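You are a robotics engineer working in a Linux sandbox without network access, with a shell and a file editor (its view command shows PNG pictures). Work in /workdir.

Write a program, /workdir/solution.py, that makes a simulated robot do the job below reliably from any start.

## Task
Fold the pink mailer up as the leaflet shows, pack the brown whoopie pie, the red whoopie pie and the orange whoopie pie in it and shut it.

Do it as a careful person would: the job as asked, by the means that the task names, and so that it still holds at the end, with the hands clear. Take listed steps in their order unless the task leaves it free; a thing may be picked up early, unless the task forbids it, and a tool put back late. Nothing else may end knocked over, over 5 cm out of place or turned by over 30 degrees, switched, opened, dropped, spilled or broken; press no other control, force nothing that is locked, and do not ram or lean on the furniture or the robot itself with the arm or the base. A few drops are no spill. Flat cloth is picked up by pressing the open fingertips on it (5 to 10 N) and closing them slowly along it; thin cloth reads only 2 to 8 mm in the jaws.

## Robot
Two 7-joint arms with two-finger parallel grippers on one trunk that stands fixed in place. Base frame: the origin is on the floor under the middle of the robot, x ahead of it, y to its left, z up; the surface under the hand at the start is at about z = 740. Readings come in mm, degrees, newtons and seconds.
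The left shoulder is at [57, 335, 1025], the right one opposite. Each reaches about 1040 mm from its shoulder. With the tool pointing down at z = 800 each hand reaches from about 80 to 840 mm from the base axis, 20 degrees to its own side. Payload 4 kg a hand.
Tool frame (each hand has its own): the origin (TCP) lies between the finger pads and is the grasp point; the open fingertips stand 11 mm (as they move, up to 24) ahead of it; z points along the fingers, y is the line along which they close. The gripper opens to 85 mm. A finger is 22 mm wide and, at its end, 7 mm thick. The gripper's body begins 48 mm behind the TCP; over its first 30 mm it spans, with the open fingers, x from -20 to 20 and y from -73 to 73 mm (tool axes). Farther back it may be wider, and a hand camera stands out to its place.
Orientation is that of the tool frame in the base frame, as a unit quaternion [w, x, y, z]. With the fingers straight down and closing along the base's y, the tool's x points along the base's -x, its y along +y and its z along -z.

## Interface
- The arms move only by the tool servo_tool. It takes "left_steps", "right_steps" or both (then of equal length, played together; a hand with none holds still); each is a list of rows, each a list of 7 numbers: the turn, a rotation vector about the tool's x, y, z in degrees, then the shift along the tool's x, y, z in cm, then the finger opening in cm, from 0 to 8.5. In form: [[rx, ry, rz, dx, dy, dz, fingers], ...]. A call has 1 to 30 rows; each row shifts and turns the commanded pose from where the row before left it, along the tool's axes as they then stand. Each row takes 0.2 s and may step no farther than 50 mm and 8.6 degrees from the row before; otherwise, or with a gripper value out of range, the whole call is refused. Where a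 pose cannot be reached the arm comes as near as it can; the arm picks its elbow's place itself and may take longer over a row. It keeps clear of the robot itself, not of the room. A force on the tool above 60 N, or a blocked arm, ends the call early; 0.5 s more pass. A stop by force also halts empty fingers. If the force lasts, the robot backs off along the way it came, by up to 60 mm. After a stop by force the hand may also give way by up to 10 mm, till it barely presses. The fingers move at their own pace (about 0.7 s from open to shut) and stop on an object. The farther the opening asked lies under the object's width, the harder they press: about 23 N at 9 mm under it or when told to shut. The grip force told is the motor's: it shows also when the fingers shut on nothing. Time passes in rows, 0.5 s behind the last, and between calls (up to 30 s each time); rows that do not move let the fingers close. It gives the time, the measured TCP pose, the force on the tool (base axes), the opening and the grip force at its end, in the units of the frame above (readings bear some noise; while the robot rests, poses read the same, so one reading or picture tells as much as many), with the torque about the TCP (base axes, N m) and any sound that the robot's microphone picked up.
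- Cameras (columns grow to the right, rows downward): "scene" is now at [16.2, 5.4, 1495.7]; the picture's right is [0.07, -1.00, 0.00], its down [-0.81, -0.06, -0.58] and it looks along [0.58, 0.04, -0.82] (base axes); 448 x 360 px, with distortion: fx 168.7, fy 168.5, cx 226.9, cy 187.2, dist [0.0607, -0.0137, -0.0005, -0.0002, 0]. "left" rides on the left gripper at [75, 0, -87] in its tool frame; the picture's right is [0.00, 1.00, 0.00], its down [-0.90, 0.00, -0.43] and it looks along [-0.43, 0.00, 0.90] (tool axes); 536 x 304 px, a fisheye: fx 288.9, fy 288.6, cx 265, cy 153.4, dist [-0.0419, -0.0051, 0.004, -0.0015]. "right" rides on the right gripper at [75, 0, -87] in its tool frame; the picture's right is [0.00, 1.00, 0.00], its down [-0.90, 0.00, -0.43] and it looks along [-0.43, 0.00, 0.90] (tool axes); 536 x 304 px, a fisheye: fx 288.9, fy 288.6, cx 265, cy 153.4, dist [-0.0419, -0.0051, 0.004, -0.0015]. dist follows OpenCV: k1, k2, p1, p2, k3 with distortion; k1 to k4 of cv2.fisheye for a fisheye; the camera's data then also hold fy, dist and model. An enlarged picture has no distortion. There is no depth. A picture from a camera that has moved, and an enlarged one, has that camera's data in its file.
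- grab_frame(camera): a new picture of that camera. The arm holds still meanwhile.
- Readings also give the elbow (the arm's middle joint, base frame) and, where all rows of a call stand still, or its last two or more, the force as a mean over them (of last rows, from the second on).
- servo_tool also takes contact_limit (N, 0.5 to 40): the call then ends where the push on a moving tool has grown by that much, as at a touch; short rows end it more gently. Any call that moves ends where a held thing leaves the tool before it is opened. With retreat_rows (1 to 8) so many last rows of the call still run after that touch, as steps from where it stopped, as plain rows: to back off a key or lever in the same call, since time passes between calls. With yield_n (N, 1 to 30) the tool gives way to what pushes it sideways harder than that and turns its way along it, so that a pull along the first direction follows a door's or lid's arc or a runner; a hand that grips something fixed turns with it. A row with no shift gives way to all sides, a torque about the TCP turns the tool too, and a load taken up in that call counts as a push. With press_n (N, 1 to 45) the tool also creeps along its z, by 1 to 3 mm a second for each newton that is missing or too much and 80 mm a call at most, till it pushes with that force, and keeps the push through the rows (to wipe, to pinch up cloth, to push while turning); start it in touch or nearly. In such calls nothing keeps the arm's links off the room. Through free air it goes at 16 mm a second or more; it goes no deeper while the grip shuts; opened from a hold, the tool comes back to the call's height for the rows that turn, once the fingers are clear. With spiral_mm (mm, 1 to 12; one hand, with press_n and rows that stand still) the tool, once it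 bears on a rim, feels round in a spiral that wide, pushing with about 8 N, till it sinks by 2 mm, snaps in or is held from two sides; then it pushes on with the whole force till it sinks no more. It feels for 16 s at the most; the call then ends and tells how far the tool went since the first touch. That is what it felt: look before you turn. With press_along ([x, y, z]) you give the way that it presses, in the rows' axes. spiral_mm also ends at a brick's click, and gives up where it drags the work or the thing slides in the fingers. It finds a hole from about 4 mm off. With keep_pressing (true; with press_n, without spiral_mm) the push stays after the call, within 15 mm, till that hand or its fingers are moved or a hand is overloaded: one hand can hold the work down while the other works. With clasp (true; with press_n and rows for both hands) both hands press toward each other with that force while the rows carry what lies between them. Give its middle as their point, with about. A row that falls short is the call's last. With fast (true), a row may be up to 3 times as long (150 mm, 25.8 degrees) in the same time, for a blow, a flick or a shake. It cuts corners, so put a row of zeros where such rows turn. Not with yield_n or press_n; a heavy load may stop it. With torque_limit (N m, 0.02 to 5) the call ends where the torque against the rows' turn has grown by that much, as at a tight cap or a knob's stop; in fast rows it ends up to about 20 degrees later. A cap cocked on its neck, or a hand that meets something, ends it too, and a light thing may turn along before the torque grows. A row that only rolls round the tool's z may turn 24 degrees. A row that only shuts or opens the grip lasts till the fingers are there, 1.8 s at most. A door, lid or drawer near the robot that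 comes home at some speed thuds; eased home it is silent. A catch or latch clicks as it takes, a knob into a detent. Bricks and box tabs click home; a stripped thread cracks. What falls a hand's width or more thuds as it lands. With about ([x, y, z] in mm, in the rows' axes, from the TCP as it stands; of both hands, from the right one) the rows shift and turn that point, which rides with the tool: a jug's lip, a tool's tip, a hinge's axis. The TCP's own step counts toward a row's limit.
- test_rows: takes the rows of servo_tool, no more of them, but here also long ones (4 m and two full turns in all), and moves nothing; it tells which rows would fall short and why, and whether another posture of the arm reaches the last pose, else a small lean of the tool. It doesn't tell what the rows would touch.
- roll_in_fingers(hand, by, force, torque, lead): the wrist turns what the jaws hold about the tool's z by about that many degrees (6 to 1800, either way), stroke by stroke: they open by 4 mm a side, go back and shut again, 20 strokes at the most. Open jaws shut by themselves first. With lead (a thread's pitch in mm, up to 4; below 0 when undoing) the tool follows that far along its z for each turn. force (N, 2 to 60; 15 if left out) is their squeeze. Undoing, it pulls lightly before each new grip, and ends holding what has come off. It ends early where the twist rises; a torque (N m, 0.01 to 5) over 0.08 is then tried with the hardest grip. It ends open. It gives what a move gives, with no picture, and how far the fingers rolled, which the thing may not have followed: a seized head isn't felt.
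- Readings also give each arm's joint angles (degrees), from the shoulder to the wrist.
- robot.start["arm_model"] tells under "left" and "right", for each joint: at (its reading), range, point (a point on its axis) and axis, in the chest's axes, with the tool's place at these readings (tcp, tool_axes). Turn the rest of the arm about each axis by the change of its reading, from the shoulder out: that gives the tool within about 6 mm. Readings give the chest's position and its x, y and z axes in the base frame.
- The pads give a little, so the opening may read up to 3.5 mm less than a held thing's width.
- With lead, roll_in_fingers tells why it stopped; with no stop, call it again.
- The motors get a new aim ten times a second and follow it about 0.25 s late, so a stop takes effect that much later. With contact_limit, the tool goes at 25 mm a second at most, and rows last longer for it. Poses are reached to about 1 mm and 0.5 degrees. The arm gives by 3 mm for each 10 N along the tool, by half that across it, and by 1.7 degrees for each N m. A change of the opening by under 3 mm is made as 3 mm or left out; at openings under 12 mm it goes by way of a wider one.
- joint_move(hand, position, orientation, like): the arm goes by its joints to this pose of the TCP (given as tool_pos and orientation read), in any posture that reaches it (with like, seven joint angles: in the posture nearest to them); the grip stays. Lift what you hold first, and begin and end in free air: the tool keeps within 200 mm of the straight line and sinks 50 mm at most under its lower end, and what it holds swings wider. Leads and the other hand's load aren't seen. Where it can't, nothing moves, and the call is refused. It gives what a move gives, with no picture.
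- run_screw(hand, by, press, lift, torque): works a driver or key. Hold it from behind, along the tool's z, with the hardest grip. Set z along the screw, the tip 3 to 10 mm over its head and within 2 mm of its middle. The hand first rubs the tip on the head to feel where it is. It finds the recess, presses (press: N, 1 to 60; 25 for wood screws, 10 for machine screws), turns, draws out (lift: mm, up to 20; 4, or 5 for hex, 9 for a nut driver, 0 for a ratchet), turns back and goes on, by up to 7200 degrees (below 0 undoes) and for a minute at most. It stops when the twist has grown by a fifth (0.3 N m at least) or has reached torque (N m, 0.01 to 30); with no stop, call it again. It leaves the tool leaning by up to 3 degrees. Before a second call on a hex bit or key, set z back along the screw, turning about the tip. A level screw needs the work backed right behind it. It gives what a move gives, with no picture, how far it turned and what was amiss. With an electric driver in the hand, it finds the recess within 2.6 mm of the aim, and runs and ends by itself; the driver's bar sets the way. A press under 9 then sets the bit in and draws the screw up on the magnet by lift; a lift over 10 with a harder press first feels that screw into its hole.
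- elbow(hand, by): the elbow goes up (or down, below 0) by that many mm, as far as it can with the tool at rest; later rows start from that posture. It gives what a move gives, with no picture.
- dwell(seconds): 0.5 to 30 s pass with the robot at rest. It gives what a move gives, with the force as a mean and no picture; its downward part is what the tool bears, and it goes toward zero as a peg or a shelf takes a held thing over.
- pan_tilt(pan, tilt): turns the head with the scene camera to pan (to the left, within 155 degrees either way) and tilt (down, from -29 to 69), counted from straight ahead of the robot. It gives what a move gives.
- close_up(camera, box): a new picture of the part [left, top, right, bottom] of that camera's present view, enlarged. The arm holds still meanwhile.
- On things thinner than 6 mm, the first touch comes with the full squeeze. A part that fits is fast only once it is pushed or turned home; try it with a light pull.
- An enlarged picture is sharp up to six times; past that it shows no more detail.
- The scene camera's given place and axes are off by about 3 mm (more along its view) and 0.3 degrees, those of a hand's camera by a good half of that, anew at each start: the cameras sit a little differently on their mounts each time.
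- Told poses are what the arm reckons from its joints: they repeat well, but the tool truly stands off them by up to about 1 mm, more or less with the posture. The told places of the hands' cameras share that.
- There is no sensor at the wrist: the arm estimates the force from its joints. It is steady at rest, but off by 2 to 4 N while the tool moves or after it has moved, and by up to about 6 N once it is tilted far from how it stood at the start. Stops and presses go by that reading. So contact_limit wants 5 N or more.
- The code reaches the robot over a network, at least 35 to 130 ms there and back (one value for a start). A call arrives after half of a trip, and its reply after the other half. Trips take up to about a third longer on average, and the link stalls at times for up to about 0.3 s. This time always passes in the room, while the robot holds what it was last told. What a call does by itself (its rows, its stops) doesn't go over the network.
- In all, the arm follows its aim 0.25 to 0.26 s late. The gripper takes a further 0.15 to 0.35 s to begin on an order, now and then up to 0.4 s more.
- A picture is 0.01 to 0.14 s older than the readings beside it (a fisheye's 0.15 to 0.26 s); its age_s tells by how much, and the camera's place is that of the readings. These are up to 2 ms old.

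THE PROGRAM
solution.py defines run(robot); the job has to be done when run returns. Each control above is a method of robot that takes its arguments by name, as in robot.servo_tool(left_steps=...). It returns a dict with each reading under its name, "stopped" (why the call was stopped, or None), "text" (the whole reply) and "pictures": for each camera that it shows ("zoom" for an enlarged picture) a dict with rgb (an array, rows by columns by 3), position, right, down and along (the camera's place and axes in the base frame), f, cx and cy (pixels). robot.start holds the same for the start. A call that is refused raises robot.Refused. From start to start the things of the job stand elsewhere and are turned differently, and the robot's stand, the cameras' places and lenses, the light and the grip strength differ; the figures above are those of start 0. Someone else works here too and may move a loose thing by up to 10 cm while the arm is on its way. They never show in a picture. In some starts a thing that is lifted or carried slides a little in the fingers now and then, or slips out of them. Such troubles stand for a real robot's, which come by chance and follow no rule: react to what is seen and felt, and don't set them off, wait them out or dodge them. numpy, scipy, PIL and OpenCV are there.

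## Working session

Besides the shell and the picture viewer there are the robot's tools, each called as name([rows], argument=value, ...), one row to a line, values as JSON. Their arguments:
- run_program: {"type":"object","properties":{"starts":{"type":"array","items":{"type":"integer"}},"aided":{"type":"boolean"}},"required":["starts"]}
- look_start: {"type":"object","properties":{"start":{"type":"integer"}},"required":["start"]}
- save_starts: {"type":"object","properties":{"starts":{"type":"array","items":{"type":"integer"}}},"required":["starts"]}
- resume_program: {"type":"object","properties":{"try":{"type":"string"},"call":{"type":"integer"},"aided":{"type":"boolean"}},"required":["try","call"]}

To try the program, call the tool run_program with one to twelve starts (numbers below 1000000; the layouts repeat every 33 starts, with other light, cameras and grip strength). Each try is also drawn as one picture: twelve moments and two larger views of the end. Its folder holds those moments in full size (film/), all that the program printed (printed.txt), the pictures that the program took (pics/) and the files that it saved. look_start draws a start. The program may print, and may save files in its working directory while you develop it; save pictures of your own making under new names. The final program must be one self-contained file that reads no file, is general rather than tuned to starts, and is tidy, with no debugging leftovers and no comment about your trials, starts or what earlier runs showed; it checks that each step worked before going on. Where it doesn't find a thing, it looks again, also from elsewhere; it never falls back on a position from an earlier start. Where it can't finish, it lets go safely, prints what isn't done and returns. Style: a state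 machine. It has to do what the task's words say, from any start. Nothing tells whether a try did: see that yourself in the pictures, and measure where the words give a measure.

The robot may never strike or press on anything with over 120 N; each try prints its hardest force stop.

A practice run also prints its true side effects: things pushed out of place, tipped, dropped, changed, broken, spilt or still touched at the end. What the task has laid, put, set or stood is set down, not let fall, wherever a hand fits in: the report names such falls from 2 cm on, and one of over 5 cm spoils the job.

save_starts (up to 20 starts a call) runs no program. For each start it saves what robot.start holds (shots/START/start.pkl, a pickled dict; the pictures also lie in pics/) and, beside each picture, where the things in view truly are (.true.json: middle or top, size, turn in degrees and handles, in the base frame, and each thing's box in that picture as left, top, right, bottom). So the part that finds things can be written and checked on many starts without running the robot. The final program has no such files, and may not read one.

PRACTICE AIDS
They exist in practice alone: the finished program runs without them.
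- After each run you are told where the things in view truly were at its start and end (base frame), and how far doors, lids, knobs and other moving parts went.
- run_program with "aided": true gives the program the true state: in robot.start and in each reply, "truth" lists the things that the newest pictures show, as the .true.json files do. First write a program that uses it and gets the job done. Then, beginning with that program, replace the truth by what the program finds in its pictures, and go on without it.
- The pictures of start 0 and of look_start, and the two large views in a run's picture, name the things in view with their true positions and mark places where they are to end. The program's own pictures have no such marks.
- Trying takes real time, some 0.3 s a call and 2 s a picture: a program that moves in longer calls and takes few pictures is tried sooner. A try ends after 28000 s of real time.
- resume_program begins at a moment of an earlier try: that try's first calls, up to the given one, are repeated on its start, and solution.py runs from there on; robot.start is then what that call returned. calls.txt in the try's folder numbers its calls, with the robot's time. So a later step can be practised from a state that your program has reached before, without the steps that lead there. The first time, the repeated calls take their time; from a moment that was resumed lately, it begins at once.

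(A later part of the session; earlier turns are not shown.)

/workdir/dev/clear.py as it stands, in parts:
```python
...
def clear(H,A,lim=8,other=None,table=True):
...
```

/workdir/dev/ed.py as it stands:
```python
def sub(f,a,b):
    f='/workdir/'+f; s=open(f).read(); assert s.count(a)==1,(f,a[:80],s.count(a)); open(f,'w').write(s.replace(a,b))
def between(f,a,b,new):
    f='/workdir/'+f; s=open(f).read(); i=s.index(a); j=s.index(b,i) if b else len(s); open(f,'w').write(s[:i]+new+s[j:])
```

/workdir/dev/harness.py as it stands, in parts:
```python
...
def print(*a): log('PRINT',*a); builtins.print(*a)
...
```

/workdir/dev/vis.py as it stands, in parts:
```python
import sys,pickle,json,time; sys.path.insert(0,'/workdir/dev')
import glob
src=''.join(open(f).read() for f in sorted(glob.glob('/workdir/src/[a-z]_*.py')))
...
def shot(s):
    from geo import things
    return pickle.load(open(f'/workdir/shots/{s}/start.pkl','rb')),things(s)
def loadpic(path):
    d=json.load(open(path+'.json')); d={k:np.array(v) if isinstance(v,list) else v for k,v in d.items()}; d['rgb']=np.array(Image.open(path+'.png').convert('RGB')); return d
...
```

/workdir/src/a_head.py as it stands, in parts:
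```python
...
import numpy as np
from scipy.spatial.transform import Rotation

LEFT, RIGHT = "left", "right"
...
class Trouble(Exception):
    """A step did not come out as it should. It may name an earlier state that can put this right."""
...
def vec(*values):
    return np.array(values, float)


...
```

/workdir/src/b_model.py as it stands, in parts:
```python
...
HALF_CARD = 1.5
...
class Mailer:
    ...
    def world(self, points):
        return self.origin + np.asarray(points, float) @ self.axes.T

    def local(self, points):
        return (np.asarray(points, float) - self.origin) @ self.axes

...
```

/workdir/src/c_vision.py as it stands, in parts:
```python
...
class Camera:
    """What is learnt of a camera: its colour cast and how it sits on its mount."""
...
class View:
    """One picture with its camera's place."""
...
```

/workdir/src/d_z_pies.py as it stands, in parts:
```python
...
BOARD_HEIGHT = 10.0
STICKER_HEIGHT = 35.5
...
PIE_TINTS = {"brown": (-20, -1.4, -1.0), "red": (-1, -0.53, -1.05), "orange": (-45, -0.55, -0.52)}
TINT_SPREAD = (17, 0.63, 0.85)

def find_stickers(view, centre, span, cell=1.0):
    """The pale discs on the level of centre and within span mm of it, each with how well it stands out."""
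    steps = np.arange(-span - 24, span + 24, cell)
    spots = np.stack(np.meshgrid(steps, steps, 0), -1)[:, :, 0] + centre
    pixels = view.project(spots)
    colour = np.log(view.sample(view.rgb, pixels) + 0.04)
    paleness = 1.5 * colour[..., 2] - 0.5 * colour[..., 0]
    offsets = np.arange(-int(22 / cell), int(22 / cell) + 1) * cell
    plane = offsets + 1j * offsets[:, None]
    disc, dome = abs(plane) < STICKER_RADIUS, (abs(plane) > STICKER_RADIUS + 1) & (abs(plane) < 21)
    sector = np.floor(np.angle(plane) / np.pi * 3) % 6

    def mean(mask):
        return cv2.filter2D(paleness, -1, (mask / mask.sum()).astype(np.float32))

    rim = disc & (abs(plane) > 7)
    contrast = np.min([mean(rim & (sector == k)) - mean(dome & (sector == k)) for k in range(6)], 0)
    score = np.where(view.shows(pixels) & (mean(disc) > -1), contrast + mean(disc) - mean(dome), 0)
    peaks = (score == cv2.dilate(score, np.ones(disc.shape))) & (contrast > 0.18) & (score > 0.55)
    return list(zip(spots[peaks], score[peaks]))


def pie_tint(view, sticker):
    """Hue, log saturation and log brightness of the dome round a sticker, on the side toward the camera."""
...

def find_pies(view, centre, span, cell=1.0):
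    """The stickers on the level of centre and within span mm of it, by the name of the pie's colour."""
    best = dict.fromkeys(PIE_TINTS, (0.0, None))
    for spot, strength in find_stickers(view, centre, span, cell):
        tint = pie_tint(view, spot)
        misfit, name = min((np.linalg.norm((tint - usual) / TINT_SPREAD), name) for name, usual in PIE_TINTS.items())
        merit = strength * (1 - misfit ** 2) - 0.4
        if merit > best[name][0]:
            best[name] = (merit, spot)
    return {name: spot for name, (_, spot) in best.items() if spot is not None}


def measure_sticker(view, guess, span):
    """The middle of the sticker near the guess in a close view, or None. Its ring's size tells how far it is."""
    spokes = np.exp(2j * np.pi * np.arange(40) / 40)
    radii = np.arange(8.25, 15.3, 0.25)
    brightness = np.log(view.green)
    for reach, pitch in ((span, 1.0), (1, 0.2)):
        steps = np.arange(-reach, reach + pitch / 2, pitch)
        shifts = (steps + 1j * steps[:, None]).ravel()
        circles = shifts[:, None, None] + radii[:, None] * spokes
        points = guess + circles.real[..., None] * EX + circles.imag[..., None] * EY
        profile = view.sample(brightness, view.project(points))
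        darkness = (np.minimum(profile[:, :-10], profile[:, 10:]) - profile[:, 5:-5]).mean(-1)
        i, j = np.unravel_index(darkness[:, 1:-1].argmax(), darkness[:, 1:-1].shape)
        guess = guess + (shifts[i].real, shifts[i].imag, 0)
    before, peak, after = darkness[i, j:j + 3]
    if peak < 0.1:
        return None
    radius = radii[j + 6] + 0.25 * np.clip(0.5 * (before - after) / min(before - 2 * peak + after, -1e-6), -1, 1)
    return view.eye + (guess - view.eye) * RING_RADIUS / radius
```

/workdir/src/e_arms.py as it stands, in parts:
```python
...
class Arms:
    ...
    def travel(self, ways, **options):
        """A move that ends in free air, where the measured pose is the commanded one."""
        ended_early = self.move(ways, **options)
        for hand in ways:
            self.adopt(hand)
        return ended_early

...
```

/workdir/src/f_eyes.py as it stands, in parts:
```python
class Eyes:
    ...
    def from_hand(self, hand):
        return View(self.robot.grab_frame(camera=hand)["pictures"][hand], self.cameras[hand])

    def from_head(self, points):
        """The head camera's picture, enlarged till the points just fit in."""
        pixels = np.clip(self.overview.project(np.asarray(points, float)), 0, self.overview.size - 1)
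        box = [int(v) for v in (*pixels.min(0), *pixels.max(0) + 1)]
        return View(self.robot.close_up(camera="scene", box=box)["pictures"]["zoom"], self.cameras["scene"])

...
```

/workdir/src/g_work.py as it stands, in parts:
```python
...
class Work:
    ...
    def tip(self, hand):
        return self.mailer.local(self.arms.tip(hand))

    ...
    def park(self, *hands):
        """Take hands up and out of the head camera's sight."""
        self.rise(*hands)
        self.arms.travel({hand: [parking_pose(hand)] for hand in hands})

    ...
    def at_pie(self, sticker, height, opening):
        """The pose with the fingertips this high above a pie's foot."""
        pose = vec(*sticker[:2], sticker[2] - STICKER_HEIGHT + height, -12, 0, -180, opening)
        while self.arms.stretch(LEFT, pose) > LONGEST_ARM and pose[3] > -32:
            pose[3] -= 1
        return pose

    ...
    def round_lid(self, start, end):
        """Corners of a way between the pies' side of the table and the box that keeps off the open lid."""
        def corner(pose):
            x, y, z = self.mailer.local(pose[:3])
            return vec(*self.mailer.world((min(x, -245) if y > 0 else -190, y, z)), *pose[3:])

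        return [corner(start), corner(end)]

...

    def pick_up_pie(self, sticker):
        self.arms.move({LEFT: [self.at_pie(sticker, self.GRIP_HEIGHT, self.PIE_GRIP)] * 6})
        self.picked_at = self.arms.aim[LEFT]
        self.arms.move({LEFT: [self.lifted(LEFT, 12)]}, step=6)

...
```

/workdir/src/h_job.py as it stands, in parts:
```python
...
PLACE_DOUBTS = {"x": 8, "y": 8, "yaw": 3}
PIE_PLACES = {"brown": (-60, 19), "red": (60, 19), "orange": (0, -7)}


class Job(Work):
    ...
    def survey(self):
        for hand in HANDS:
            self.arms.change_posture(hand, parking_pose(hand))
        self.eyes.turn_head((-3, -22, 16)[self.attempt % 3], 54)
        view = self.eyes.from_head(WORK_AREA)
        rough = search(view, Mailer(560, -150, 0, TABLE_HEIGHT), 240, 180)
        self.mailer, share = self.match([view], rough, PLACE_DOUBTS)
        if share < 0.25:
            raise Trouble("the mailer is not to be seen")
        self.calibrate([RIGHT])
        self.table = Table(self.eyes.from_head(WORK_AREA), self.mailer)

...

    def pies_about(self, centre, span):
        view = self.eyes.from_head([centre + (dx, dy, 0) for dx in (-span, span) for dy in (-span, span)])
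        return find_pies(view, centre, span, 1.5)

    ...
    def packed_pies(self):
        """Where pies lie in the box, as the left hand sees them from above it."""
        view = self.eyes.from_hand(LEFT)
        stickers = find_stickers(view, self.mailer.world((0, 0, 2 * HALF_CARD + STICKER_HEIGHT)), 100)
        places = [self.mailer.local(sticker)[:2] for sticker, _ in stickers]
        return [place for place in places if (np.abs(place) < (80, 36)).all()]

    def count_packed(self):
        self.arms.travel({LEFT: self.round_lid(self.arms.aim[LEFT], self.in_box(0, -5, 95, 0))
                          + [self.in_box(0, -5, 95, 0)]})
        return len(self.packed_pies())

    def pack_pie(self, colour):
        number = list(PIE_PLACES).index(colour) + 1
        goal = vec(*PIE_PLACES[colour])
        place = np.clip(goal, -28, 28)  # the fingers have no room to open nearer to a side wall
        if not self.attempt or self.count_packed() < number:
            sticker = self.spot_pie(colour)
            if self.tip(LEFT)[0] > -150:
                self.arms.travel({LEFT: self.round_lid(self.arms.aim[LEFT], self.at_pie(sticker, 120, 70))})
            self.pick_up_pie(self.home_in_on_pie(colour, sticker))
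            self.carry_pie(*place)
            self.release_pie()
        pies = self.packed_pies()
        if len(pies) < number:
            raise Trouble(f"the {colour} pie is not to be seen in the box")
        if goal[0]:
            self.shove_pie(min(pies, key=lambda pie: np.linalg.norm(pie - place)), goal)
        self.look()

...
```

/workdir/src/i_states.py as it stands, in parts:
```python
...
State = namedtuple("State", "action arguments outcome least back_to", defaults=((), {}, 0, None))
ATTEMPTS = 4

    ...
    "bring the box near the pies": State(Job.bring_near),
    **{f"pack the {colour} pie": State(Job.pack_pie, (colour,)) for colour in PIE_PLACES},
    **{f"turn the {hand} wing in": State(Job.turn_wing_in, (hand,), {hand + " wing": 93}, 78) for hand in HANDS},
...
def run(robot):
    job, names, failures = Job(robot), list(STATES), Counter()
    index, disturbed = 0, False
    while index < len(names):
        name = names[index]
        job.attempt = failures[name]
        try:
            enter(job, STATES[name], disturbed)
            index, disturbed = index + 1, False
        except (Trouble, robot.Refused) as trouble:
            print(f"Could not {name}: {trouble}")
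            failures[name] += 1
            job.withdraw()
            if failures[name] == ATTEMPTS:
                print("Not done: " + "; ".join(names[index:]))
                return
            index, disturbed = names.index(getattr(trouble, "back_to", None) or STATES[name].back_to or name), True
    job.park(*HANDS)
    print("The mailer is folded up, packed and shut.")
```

View /workdir/view/a.png

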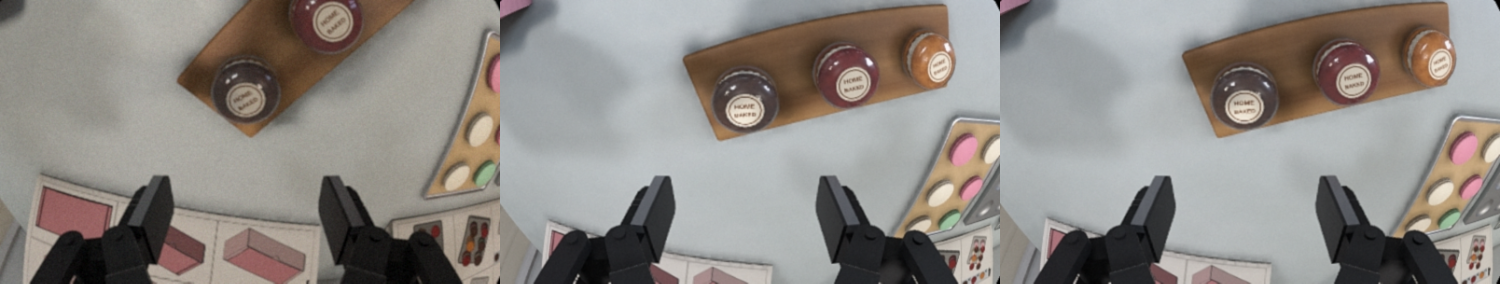

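```bash
cd /workdir && python3 - <<'E'
import sys; sys.path.insert(0,'dev')
from ed import *
f='src/d_z_pies.py'
between(f,'def find_pies','def measure_sticker','''def name_pies(view, stickers, colours):
    """Give each of these colours to the sticker that suits it best, and no sticker two of them."""
    merits = np.zeros((len(stickers), len(colours)))
    for row, (spot, strength) in zip(merits, stickers):
        misfits = (pie_tint(view, spot) - [PIE_TINTS[colour] for colour in colours]) / TINT_SPREAD
        row[:] = np.maximum(0, min(strength, 1.5) - 0.4 - (misfits ** 2).sum(1))
    return {colours[j]: stickers[i][0] for i, j in zip(*linear_sum_assignment(merits, maximize=True)) if merits[i, j]}


''')
sub(f,"TINT_SPREAD = (17, 0.63, 0.85)","TINT_SPREAD = (27, 1.1, 1.4)")
sub(f,'''    return list(zip(spots[peaks], score[peaks]))''','''    peaks &= np.abs(spots - centre).max(-1) <= span
    return list(zip(spots[peaks], score[peaks]))''')
sub('src/a_head.py',"from scipy.spatial","from scipy.optimize import linear_sum_assignment\nfrom scipy.spatial")
f='src/h_job.py'
between(f,'    def pies_about','    def count_packed','''    def is_in_box(self, point):
        return (np.abs(self.mailer.local(point)[:2]) < (85, 42)).all()

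    def loose_pies(self, colours, centre, span):
        """The stickers of the pies that are still to be packed, as the head camera has them."""
        view = self.eyes.from_head([centre + (dx, dy, 0) for dx in (-span, span) for dy in (-span, span)])
        stickers = [found for found in find_stickers(view, centre, span, 1.5) if not self.is_in_box(found[0])]
        return name_pies(view, stickers, colours)

    def find_board(self):
        for x, y, span in ((690, 160, 280), (640, -60, 400)):
            centre = vec(x, y, self.mailer.z + BOARD_HEIGHT + STICKER_HEIGHT)
            stickers = self.loose_pies(PIES, centre, span)
            if len(stickers) > 1:
                return np.median(list(stickers.values()), 0)
        raise Trouble("the pies are not to be seen")

    def spot_pie(self, colour):
        if colour not in self.stickers:
            self.park(LEFT)
            if self.board is None:
                self.board = self.find_board()
            for span in (140, 220, 400):
                self.stickers = self.loose_pies(PIES[PIES.index(colour):], self.board, span)
                if colour in self.stickers:
                    break
            else:
                raise Trouble(f"the {colour} pie is not to be seen")
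        return self.stickers.pop(colour)

    def home_in_on_pie(self, colour):
        """Bring the open left fingers down round the pie. Returns the place of its sticker."""
        for _ in range(3):
            sticker = self.spot_pie(colour)
            above = self.at_pie(sticker, 120, 70)
            detour = self.round_lid(self.arms.aim[LEFT], above) if self.tip(LEFT)[0] > -150 else []
            self.arms.travel({LEFT: detour + [above]})
            for sticker, _ in find_stickers(self.eyes.from_hand(LEFT), sticker, 25)[:1]:
                self.arms.travel({LEFT: [self.at_pie(sticker, 50, 70)]}, step=12)
                measured = measure_sticker(self.eyes.from_hand(LEFT), sticker, 10)
                if measured is not None:
                    self.arms.travel({LEFT: [self.at_pie(measured, self.GRIP_HEIGHT, 70)]}, step=12)
                    closer = measure_sticker(self.eyes.from_hand(LEFT), measured, 4)
                    return measured if closer is None else closer
            self.stickers.clear()
        raise Trouble(f"the {colour} pie does not keep its place")

    def packed_pies(self):
        """Where pies lie in the box, as the left hand sees them from above it."""
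        view = self.eyes.from_hand(LEFT)
        stickers = find_stickers(view, self.mailer.world((0, 0, 2 * HALF_CARD + STICKER_HEIGHT)), 100)
        return [self.mailer.local(sticker)[:2] for sticker, _ in stickers if self.is_in_box(sticker)]

''')
sub(f,'''            sticker = self.spot_pie(colour)
            if self.tip(LEFT)[0] > -150:
                self.arms.travel({LEFT: self.round_lid(self.arms.aim[LEFT], self.at_pie(sticker, 120, 70))})
            self.pick_up_pie(self.home_in_on_pie(colour, sticker))
''','''            self.pick_up_pie(self.home_in_on_pie(colour))
''')
sub(f,"number = list(PIE_PLACES).index(colour) + 1","number = PIES.index(colour) + 1")
sub(f,'''"orange": (0, -7)}
''','''"orange": (0, -7)}
PIES = tuple(PIE_PLACES)
''')
sub(f,"(85, 42)","(80, 36)")
sub('src/i_states.py',"for colour in PIE_PLACES","for colour in PIES")
sub('src/i_states.py',"ATTEMPTS = 4","ATTEMPTS = 6")
sub('src/i_states.py',"job.attempt = failures[name]","job.attempt = min(failures[name], 3)")
sub('src/h_job.py',"(-3, -22, 16)[self.attempt % 3]","(-3, -22, 16, 5)[self.attempt]")
sub('src/d_z_pies.py','''    return list(zip(spots[peaks], score[peaks]))''','''    return sorted(zip(spots[peaks], score[peaks]), key=lambda found: -found[1])''')
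sub('src/d_z_pies.py',"each with how well it stands out.","with how well they stand out, best first.")
sub('src/g_work.py','''    def pick_up_pie(self, sticker):
''','''    def pick_up_pie(self, sticker):
''')
E
cat > dev/t_pies.py <<'E'
from vis import *
def test(tag,v,T,centre,span,cell):
    F=name_pies(v,find_stickers(v,centre,span,cell),PIES)
    P={k.split()[0]:np.array(t['centre']) for k,t in T.items() if k.endswith('whoopie pie')}
    bad=[(k,'missing' if k not in F else F[k][:2]) for k in P if k not in F or np.linalg.norm(F[k][:2]-P[k][:2])>18]
    if bad: print(tag,bad)
for d in sorted(glob.glob('runs/05[6789]_*')+glob.glob('runs/0[6-9][0-9]_*')):
    s=int(d.split('start')[1]); fs=sorted(glob.glob(d+'/pics/00[0-9]_zoom.png'))
    if fs and os.path.exists(d+'/state_000_find_the_mailer.pkl'): test('z%d'%s,View(loadpic(fs[0][:-4]),Camera('scene')),shot(s%33)[1],vec(660,50,785.5),380,1.5)
for s in range(33):
    st,T=shot(s); test('h%d'%s,View(st['pictures']['left'],Camera('left')),T,vec(660,150,785.5),280,1.5)
E
sed -i 's/^import glob$/import glob,os/' dev/vis.py; python3 dev/t_pies.py; python3 dev/real.py 068 | grep -v "ear i\|the right side\|lock the"
```

```text
h1 [('orange', 'missing')]
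h3 [('brown', 'missing')]
h13 [('brown', 'missing'), ('red', 'missing'), ('orange', 'missing')]
h18 [('orange', array([878., 419.]))]
h20 [('brown', 'missing')]
h23 [('orange', 'missing')]
h28 [('brown', 'missing')]
068_start37
  turn the right wing in     | l -84..-55>-55 j6min 4  | r 65..67>66  || gap 432 body 394 442
  crease the flap            | l -55..-55>-55 j6min 4  | r 16..42>16  || gap 226 body 395 347
068_start39
  bring the box near the pie | l -50..28>-33 j7:1 | r -18..36>33 j6min 10  || gap 165 body 200 333
  turn the right wing in     | l -86..-54>-55 j6min 5  | r 66..68>67 j6:5 || gap 432 body 380 441
  crease the flap            | l -55..-55>-55 j6min 5  | r 14..42>14  || gap 227 body 381 360
068_start48
  raise the back wall        | l -40..-28>-28  | r 7..34>13  || gap 241 body 61 347
  raise the front wall       | l -37..-28>-29  | r -12..-6>-12  || gap 227 body 85 371
068_start54
068_start61
  tuck the flap in           | l -56..-32>-56  | r 34..36>36 j6:14 || gap 115 body 302 365
068_start91
  raise the back wall        | l -36..-27>-27  | r 8..36>15  || gap 240 body 80 352
  raise the front wall       | l -38..-27>-30  | r -12..-7>-12  || gap 229 body 89 375
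  bring the box near the pie | l -52..25>-33 j7:9 | r -21..33>33 j6min 6  || gap 165 body 201 304
  turn the right wing in     | l -82..-53>-53 j6min 1  | r 66..68>68  || gap 431 body 393 444
  crease the flap            | l -53..-53>-53 j6min 1  | r 12..40>12  || gap 227 body 394 345
```

```bash
cd /workdir && ls src dev && wc -l src/*.py && cat dev/build.sh && cat dev/harness.py
```

```text
dev:
build.sh
calls.py
clear.py
e1.py
e10.py
e11.py
e2.py
e3.py
e4.py
e5.py
e6.py
e7.py
e8.py
e9.py
ed.py
fake.py
fitik.py
fitik2.py
gap.py
geo.py
handview.py
harness.py
ik.py
kin.py
lg.sh
lib0.py
lib1.py
log.sh
m.py
mk.sh
mont.py
none.py
reach.py
real.py
rect.py
resume.py
s1.py
sim.py
t_pies.py
t_scan.py
t_table.py
t_tint.py
tables.py
vis.py
x1.py
x2.py

src:
a_head.py
b_model.py
c_vision.py
d_table.py
d_z_pies.py
e_arms.py
f_eyes.py
g_work.py
h_job.py
i_states.py
   61 src/a_head.py
  160 src/b_model.py
  241 src/c_vision.py
  120 src/d_table.py
   76 src/d_z_pies.py
  195 src/e_arms.py
   28 src/f_eyes.py
  550 src/g_work.py
  326 src/h_job.py
   76 src/i_states.py
 1833 total
#!/bin/bash
# build.sh        -> final solution.py ; build.sh exp.py -> final code + harness + experiment
cd /workdir
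if [ -z "$1" ]; then cat src/[a-z]_*.py > solution.py; else cat src/[a-z]_*.py dev/harness.py "$@" > solution.py; fi
python3 -m py_compile solution.py && wc -l solution.py


# ---- dev harness ----
import builtins, traceback, pickle, json
np.set_printoptions(precision=1,suppress=True,linewidth=200)
_log=open('log.txt','w'); _j=open('joints.txt','w'); _c=open('calls.pkl','wb')
def log(*a):
    _log.write(' '.join(str(x) for x in a)+'\n'); _log.flush()
def print(*a): log('PRINT',*a); builtins.print(*a)
TN={'front wall':'front','back wall':'back','lid':'lid','tuck flap':'flap'}
for _h in HANDS: TN.update({_h+' outer wall':_h+' outer',_h+' wall top':_h+' top',_h+' inner wall':_h+' inner',_h+' front ear':_h+' front ear',_h+' back ear':_h+' back ear',_h+' lid wing':_h+' wing'})
def short(n): return ''.join(w[0] for w in n.split()).capitalize() if ' ' in n else n
class Spy:
    def __init__(s,robot):
        s.r=robot; s.start=robot.start; s.Refused=robot.Refused; s.n=0; s.T={}; s.seen=[]; s.t=0; s.take(robot.start)
    def take(s,r):
        s.t=r.get('t',s.t)
        if r.get('pictures'):
            s.seen=[]
            for t in r.get('truth') or []:
                k=t['name'].replace('pink mailer','').strip() or 'box'; k=TN.get(k,k); s.T[k]=t; s.seen.append(k)
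        return r
    def __getattr__(s,name):
        def call(**k):
            r=s.take(getattr(s.r,name)(**k)); s.n+=1
            if 'left_joint angles' in r: _j.write('%d %s %s\n'%(s.n,name,' '.join('%.0f'%v for h in HANDS for v in r[h+'_joint angles']))); _j.flush()
            if 'left_joint angles' in r: pickle.dump((s.n,name,k,{h:(r[h+'_joint angles'],r[h+'_tool_pos'],r[h+'_orientation'],r[h+'_contact_force'],r[h+'_width']) for h in HANDS},r['stopped'],r['text'][:300]),_c); _c.flush()
            extra=[l for l in r.get('text','').split('\n') if l.startswith(('heard','stopped')) or 'reach' in l]
            if extra and not ('contact_limit' in k and r['stopped']): log('   call',s.n,name,extra)
            return r
        return call
    def truth(s):
        if 'box' not in s.T: return None
        t=s.T['box']; ys=[]
        for k in ('front','back','left outer','right outer'):
            if k in s.seen:
                a=s.T[k]['axis']; ys.append((np.degrees(np.arctan2(a[1],a[0]))-t['yaw']+45)%90-45)
        return Mailer(*t['centre'][:2],t['yaw']+(np.clip(np.mean(ys),-.5,.5) if ys else 0),740,{k:s.T[k]['now'] if k in s.T else 0 for k in PATTERN.names[1:]})
def save_state(r,J,name):
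    o=J.eyes.overview
    d=dict(name=name,n=r.n,mailer=J.mailer and vars(J.mailer),cams={k:(c.grey,c.error) for k,c in J.eyes.cameras.items()},over=o and {k:v for k,v in o.picture.items() if k!='rgb'},
        table=J.table and {**vars(J.table),'distances':J.table.distances.astype(np.float16)},aim=J.arms.aim,shoulder=J.arms.shoulder,extra={k:v for k,v in vars(J).items() if k not in('arms','eyes','mailer','table') and not callable(v)})
    pickle.dump(d,open('state_%03d_%s.pkl'%(r.n,name.replace(' ','_').replace("'",'')),'wb'))
def load_state(r,blob):
    import base64,zlib
    d=pickle.loads(zlib.decompress(base64.b64decode(blob))); r.n=d['n']
    if 'left_tool_pos' not in r.start: r.start=r.dwell(seconds=0.5)
    r.start={**r.start,'arm_model':{h:{'point':np.zeros((2,3))} for h in HANDS},'pictures':{h:{'rgb':np.zeros((20,20,3),np.uint8)} for h in HANDS}}
    J=Job(r); J.arms.shoulder=d['shoulder']; J.arms.aim=d['aim']; J.mailer=Mailer(**d['mailer']); vars(J).update(d['extra'])
    for k,(g,e) in d['cams'].items(): J.eyes.cameras[k].grey=g; J.eyes.cameras[k].error=e
    J.eyes.overview=View({**d['over'],'rgb':np.zeros((360,448,3),np.uint8)},Camera('scene'))
    J.table=Table.__new__(Table); vars(J.table).update(d['table']); J.table.distances=J.table.distances.astype(np.float32)
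    return J,d['name']
def traced(r,J):
    views=[]; seen=set()
    for nm in ('from_hand','from_head'):
        def mk(f):
            def g(*a): v=f(*a); views.append(v); seen.update(r.seen); return v
            return g
        setattr(J.eyes,nm,mk(getattr(J.eyes,nm)))
    def mk(name):
        f=getattr(J,name)
        def g(*a,**k):
            before=J.mailer and J.mailer.changed({}); views.clear(); seen.clear(); out=None
            try: out=f(*a,**k)
            finally:
                if name in ('look','calibrate'):
                    t=r.truth(); m=J.mailer
                    if t: fs=' '.join('%s %.0f/%s'%(short(k),v,'%.0f'%t.folds[k] if k in seen else '?') for k,v in m.folds.items() if k in a or (k in seen and abs(v-t.folds[k])>4))
                    else: fs=' '.join('%s %.0f'%(short(k),v) for k,v in m.folds.items() if k in a)
                    log('  ',r.n,'t%.0f'%r.t,name,'%.0f %.0f %.1f'%(m.x,m.y,m.yaw),'mv %.0f'%(out or 0),'err %.1f %.1f %.1f'%(m.x-t.x,m.y-t.y,wrap(m.yaw-t.yaw)) if t else '',fs)
                    pickle.dump(dict(views=[(v.camera.name,v.picture,v.camera.grey,v.camera.error) for v in views],before=vars(before),after=vars(m),truth=t and vars(t),seen=set(seen),args=a),open('look_%03d.pkl'%r.n,'wb'))
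                elif name in('home_in_on_pie','spot_pie') and out is not None and a[0]+' whoopie pie' in r.T: log('  ',r.n,name,a[0],out,'err',out-r.T[a[0]+' whoopie pie']['centre']-vec(0,0,19.5))
                elif name=='packed_pies': log('  ',r.n,name,out,'truth',[J.mailer.local(t['centre'])[:2] for k,t in r.T.items() if k.endswith('whoopie pie') and abs(J.mailer.local(t['centre'])[0])<120])
                else: log('  ',r.n,'t%.0f'%r.t,name,[x if isinstance(x,str) else round(float(x)) for x in a if isinstance(x,(str,int,float))],'' if out is None else np.round(out,1),'grip %.1f'%J.arms.reading['left_grip_force'] if name=='grip_height' else '')
            return out
        setattr(J,name,g)
    for n in TRACE:
        if hasattr(J,n): mk(n)
TRACE=['look','calibrate','slide_blank','home_in_on_pie','packed_pies','push_left','withdraw']
BLOB=None; LAST=None
_run,_enter,_Job=run,enter,Job
class Finished(BaseException): pass
def run(robot):
    global Job,enter
    r=Spy(robot)
    J,first=load_state(r,BLOB) if BLOB else (Job(r),None)
    traced(r,J); Job=lambda robot:J; pending=[first]
    def enter(job,state,disturbed):
        name=[k for k,v in STATES.items() if v is state][0]
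        if pending[0] and name!=pending[0]: return
        pending[0]=None
        log(r.n,'t%.0f'%r.t,'==',name); save_state(r,J,name); HOOK(name,J,r)
        _enter(job,state,disturbed)
        if LAST and LAST in name: raise Finished()
    try: _run(r)
    except Finished: pass
    except Exception: log(traceback.format_exc()[-900:]); builtins.print('CRASH')
def HOOK(name,J,r): pass
```

```bash
cd /workdir && cat src/h_job.py
```

```text
# ---------------------------------------------------------------------------------------------------
# The job
# ---------------------------------------------------------------------------------------------------

WORK_AREA = [(x, y, TABLE_HEIGHT) for x in (270, 1000) for y in (-560, 420)]
PLACE_DOUBTS = {"x": 8, "y": 8, "yaw": 3}
PIE_PLACES = {"brown": (-60, 19), "red": (60, 19), "orange": (0, -7)}
PIES = tuple(PIE_PLACES)


class Job(Work):
    """What is done in each state, guided by the cameras."""

    def __init__(self, robot):
        super().__init__(robot)
        self.eyes = Eyes(robot)
        self.board = None
        self.stickers = {}
        self.attempt = 0

    # Looking at the mailer

    @staticmethod
    def match(views, guess, doubts):
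        """The fitted mailer, and the share of its edges that the views bear out."""
        mailer, _ = fit(views, guess, doubts)
        found, shown = agreement(views, mailer)
        return mailer, found / max(shown, 40)

    def look(self, *creases):
        """Measure the mailer's place and folds anew, above all the named ones. Tells how far it has moved."""
        before = self.mailer
        doubts = {name: 10 if name in creases else 2 for name, angle in before.folds.items()
                  if name in creases or abs(angle) > 5} | PLACE_DOUBTS
        views = [self.eyes.on_mailer(before), *map(self.eyes.from_hand, HANDS)]
        mailer, share = self.match(views, before, doubts)
        if share < 0.4:
            views[0] = self.eyes.on_mailer(before, 150)
            other = self.match(views, search(views[0], before, 144, 66), doubts)
            mailer, share = max((mailer, share), other, key=lambda found: found[1])
        if creases and (other := likeliest_fold(views, mailer, creases[0])) is not mailer:
            mailer, share = self.match(views, other, doubts)
        if share < 0.25:
            raise Trouble("the mailer is not to be seen")
        self.mailer = mailer
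        return float(np.linalg.norm(mailer.world([NOTCH, -NOTCH]) - before.world([NOTCH, -NOTCH]), axis=1).max())

    def look_under_hand(self, *creases):
        """Measure the mailer once a hand holds it."""
        if self.look(*creases) > 20:
            raise Trouble("the mailer is not where the holding hand went")

    def verify(self, folds, least):
        """Look whether the creases rest about as given, the first of them at the least angle or more."""
        self.mailer.folds.update(folds)
        self.look(*folds)
        crease = next(iter(folds))
        if self.mailer.folds[crease] < least:
            raise Trouble(f"the crease of the {crease} panel rests at {self.mailer.folds[crease]:.0f} degrees")

    def calibrate(self, hands):
        """Learn how the cameras sit on their mounts from views of the flat blank from opposite sides."""
        views = [self.eyes.on_mailer(self.mailer)]
        for hand in hands:
            for sense in (SIDE[hand], -SIDE[hand]):
                self.hover_over(hand, self.mailer.world(BALANCE) - SIDE[hand] * 90 * EY, sense)
                views.append(self.eyes.from_hand(hand))
            self.park(hand)
        cameras = [self.eyes.cameras[name] for name in ("scene", *hands)]
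        self.mailer, _ = fit(views, self.mailer, PLACE_DOUBTS, (12, 8, 5, 3, 2, 2), cameras=cameras)

    def inset(self):
        """How far the middle of the floor lies from the table's front edge."""
        normal, offset = self.table.front
        return self.mailer.origin @ normal - offset

    def elevation(self):
        return 180 - self.mailer.folds["back"] - self.mailer.folds["lid"]

    # The flat blank

    def survey(self):
        for hand in HANDS:
            self.arms.change_posture(hand, parking_pose(hand))
        self.eyes.turn_head((-3, -22, 16, 5)[self.attempt], 54)
        view = self.eyes.from_head(WORK_AREA)
        rough = search(view, Mailer(560, -150, 0, TABLE_HEIGHT), 240, 180)
        self.mailer, share = self.match([view], rough, PLACE_DOUBTS)
        if share < 0.25:
            raise Trouble("the mailer is not to be seen")
        self.calibrate([RIGHT])
        self.table = Table(self.eyes.from_head(WORK_AREA), self.mailer)

    def slide(self, places, grip, quick=False):
        """Slide the blank through the places, unless it has been moved meanwhile. Tells whether it did."""
        self.over_notches(places, grip)
        if self.look() > 5:
            return False
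        self.slide_blank(places, grip, quick)
        self.mailer = places[-1]
        self.look()
        return True

    def pull_free(self):
        """The board may rest on the blank's rim. A slow pull would take it along, a quick one does not."""
        goal = self.table.escape(self.mailer)
        if goal:
            grip, places = self.choose_grip([self.mailer, goal])
            if not self.slide(places, grip, quick=True):
                raise Trouble("the blank has been moved")
            self.park(*HANDS)
            self.table = Table(self.eyes.from_head(WORK_AREA), self.mailer)

    def lay_at_edge(self):
        goal = self.table.folding_place(self.mailer)
        for _ in range(10):
            x, y, _ = goal.local(self.mailer.origin)
            askew = abs(wrap(self.mailer.yaw - goal.yaw))
            if abs(x) < 12 and abs(y) < 5 and askew < 2.5:
                return
            if abs(x) < 12 + y and y > 3 * askew - 4 and askew < 10:
                steps = np.linspace(self.mailer.origin, goal.origin, int(np.hypot(x, y) / 6) + 2)
                turns = np.linspace(wrap(self.mailer.yaw - goal.yaw), 0, len(steps))
                grip, places = REAR_NOTCHES, [goal.moved(*at[:2], goal.yaw + t) for at, t in zip(steps, turns)]
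            else:
                grip, places = self.choose_grip(self.table.route(self.mailer, goal.shifted(0, 35)))
            self.slide(places, grip)
        raise Trouble("the blank does not come to the table's edge")

    def measure_blank(self):
        self.square_up(*HANDS)
        self.look()
        self.calibrate(HANDS)

    # The walls

    def check_overhang(self):
        square = self.table.square_place(self.mailer, WALL_Y, self.mailer.y)
        if abs(self.inset() - WALL_Y) > 14 or abs(wrap(self.mailer.yaw - square.yaw)) > 6:
            raise Trouble("the front wall does not overhang the table's edge",
                          back_to="lay the blank at the table's edge" if self.mailer.folds["back"] < 30 else None)

    def raise_back_wall(self):
        self.look()
        self.check_overhang()
        flat = self.mailer.folds["back"] < 10
        self.get_under_lid(rock=flat)
        if flat:
            self.verify({"back": 15, "lid": 10}, least=8)
        self.look_under_hand()
        self.fold_back_wall(156 + 2 * self.attempt)

    def raise_front_wall(self):
        self.check_overhang()
        x = 45 if self.mailer.y > -235 else -25  # far to the right, the left wrist would meet the right shoulder
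        self.hold_floor_from_right(x + 35)
        self.look_under_hand()
        self.fold_front_wall(x, 156 + 2 * self.attempt)

    def move_to_bench(self):
        for _ in range(3):
            distance = self.table.bench_inset() - self.inset()
            if distance < 12:
                return
            self.push_back(distance)
            self.mailer = self.mailer.shifted(0, distance)
            self.look()
        raise Trouble("the mailer does not slide back from the table's edge")

    def turn_ear_in(self, hand, sense):
        self.brace(OTHER[hand])
        self.look_under_hand()
        self.fold_ear(hand, sense, 155 + 3 * self.attempt)

    def raise_side(self, hand):
        self.brace(OTHER[hand])
        self.look_under_hand()
        self.pick_up_side(hand, 5 + self.attempt)
        self.verify(side_folds(hand, 16), least=8)
        self.stand_up_side(hand)

    def roll_side_in(self, hand):
        self.brace(OTHER[hand])
        self.look_under_hand()
        self.arms.heard = ""
        self.roll_side(hand)
        self.pinch_side(hand)

    def lock_side(self, hand):
        self.brace(OTHER[hand])
        if self.attempt and "click" not in self.arms.heard:
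            self.look_under_hand()
            self.roll_side(hand)
            self.pinch_side(hand)
        self.press_side(hand, 55.5 - self.attempt)
        if "click" not in self.arms.heard:
            raise Trouble(f"the {hand} tab has not clicked into its slot")
        self.mailer.folds.update({hand + " front ear": 90, hand + " back ear": 90})

    def bring_near(self):
        """Push the box toward the left hand, which is to pack it, as far as there is room."""
        self.stand_by()
        self.square_up(LEFT)
        self.look()
        room = [distance for distance in range(20, int(BENCH_Y - self.mailer.y), 5)
                if not self.table.crowding(self.mailer, (-215 - distance, -100), (-70, 200))]
        if room:
            self.push_left(max(room))
            self.mailer = self.mailer.shifted(-max(room), 0)
        self.square_up(RIGHT)
        self.look()

    # The pies

    def is_in_box(self, point):
        return (np.abs(self.mailer.local(point)[:2]) < (80, 36)).all()

    def loose_pies(self, colours, centre, span):
        """The stickers of the pies that are still to be packed, as the head camera has them."""
        view = self.eyes.from_head([centre + (dx, dy, 0) for dx in (-span, span) for dy in (-span, span)])
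        stickers = [found for found in find_stickers(view, centre, span, 1.5) if not self.is_in_box(found[0])]
        return name_pies(view, stickers, colours)

    def find_board(self):
        for x, y, span in ((690, 160, 280), (640, -60, 400)):
            centre = vec(x, y, self.mailer.z + BOARD_HEIGHT + STICKER_HEIGHT)
            stickers = self.loose_pies(PIES, centre, span)
            if len(stickers) > 1:
                return np.median(list(stickers.values()), 0)
        raise Trouble("the pies are not to be seen")

    def spot_pie(self, colour):
        if colour not in self.stickers:
            self.park(LEFT)
            if self.board is None:
                self.board = self.find_board()
            for span in (140, 220, 400):
                self.stickers = self.loose_pies(PIES[PIES.index(colour):], self.board, span)
                if colour in self.stickers:
                    break
            else:
                raise Trouble(f"the {colour} pie is not to be seen")
        return self.stickers.pop(colour)

    def home_in_on_pie(self, colour):
        """Bring the open left fingers down round the pie. Returns the place of its sticker."""
        for _ in range(3):
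            sticker = self.spot_pie(colour)
            above = self.at_pie(sticker, 120, 70)
            detour = self.round_lid(self.arms.aim[LEFT], above) if self.tip(LEFT)[0] > -150 else []
            self.arms.travel({LEFT: detour + [above]})
            for sticker, _ in find_stickers(self.eyes.from_hand(LEFT), sticker, 25)[:1]:
                self.arms.travel({LEFT: [self.at_pie(sticker, 50, 70)]}, step=12)
                measured = measure_sticker(self.eyes.from_hand(LEFT), sticker, 10)
                if measured is not None:
                    self.arms.travel({LEFT: [self.at_pie(measured, self.GRIP_HEIGHT, 70)]}, step=12)
                    closer = measure_sticker(self.eyes.from_hand(LEFT), measured, 4)
                    return measured if closer is None else closer
            self.stickers.clear()
        raise Trouble(f"the {colour} pie does not keep its place")

    def packed_pies(self):
        """Where pies lie in the box, as the left hand sees them from above it."""
        view = self.eyes.from_hand(LEFT)
        stickers = find_stickers(view, self.mailer.world((0, 0, 2 * HALF_CARD + STICKER_HEIGHT)), 100)
        return [self.mailer.local(sticker)[:2] for sticker, _ in stickers if self.is_in_box(sticker)]

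    def count_packed(self):
        self.arms.travel({LEFT: self.round_lid(self.arms.aim[LEFT], self.in_box(0, -5, 95, 0))
                          + [self.in_box(0, -5, 95, 0)]})
        return len(self.packed_pies())

    def pack_pie(self, colour):
        number = PIES.index(colour) + 1
        goal = vec(*PIE_PLACES[colour])
        place = np.clip(goal, -28, 28)  # the fingers have no room to open nearer to a side wall
        if not self.attempt or self.count_packed() < number:
            self.pick_up_pie(self.home_in_on_pie(colour))
            self.carry_pie(*place)
            self.release_pie()
        pies = self.packed_pies()
        if len(pies) < number:
            raise Trouble(f"the {colour} pie is not to be seen in the box")
        if goal[0]:
            self.shove_pie(min(pies, key=lambda pie: np.linalg.norm(pie - place)), goal)
        self.look()

    # The lid

    def turn_wing_in(self, hand):
        self.hold_rim(OTHER[hand])
        self.look_under_hand("lid")
        self.fold_wing(hand, self.elevation(), 18 - self.attempt)

    def crease_flap(self):
        self.hold_rim(LEFT)
        self.look_under_hand("lid")
        self.bend_flap(self.elevation(), self.mailer.folds["flap"], 118)

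    def crease_lid(self):
        self.square_up(*HANDS)
        self.flank_lid()
        self.look("lid")
        self.lower_lid(self.elevation())

    def tuck_in(self):
        self.square_up(*HANDS)
        self.flank_lid()
        self.look("lid", "flap")
        self.tuck_flap(self.elevation(), self.mailer.folds["flap"], 4 * self.attempt)

    def press_shut(self):
        self.press_lid(self.elevation())

    def withdraw(self):
        """Let go of everything and take both hands out of the way, whatever they were doing."""
        self.stickers.clear()
        steps = [(self.put_pie_back,)] if self.holds_pie() else []
        holder_last = sorted(HANDS, key=lambda hand: self.arms.force(hand)[2])
        steps += [(self.back_off, hand) for hand in holder_last] + [(self.park, hand) for hand in HANDS]
        steps += [(self.arms.change_posture, hand, parking_pose(hand)) for hand in HANDS]
        for action, *arguments in steps:
            with suppress(Trouble, self.arms.robot.Refused):
                action(*arguments)
```

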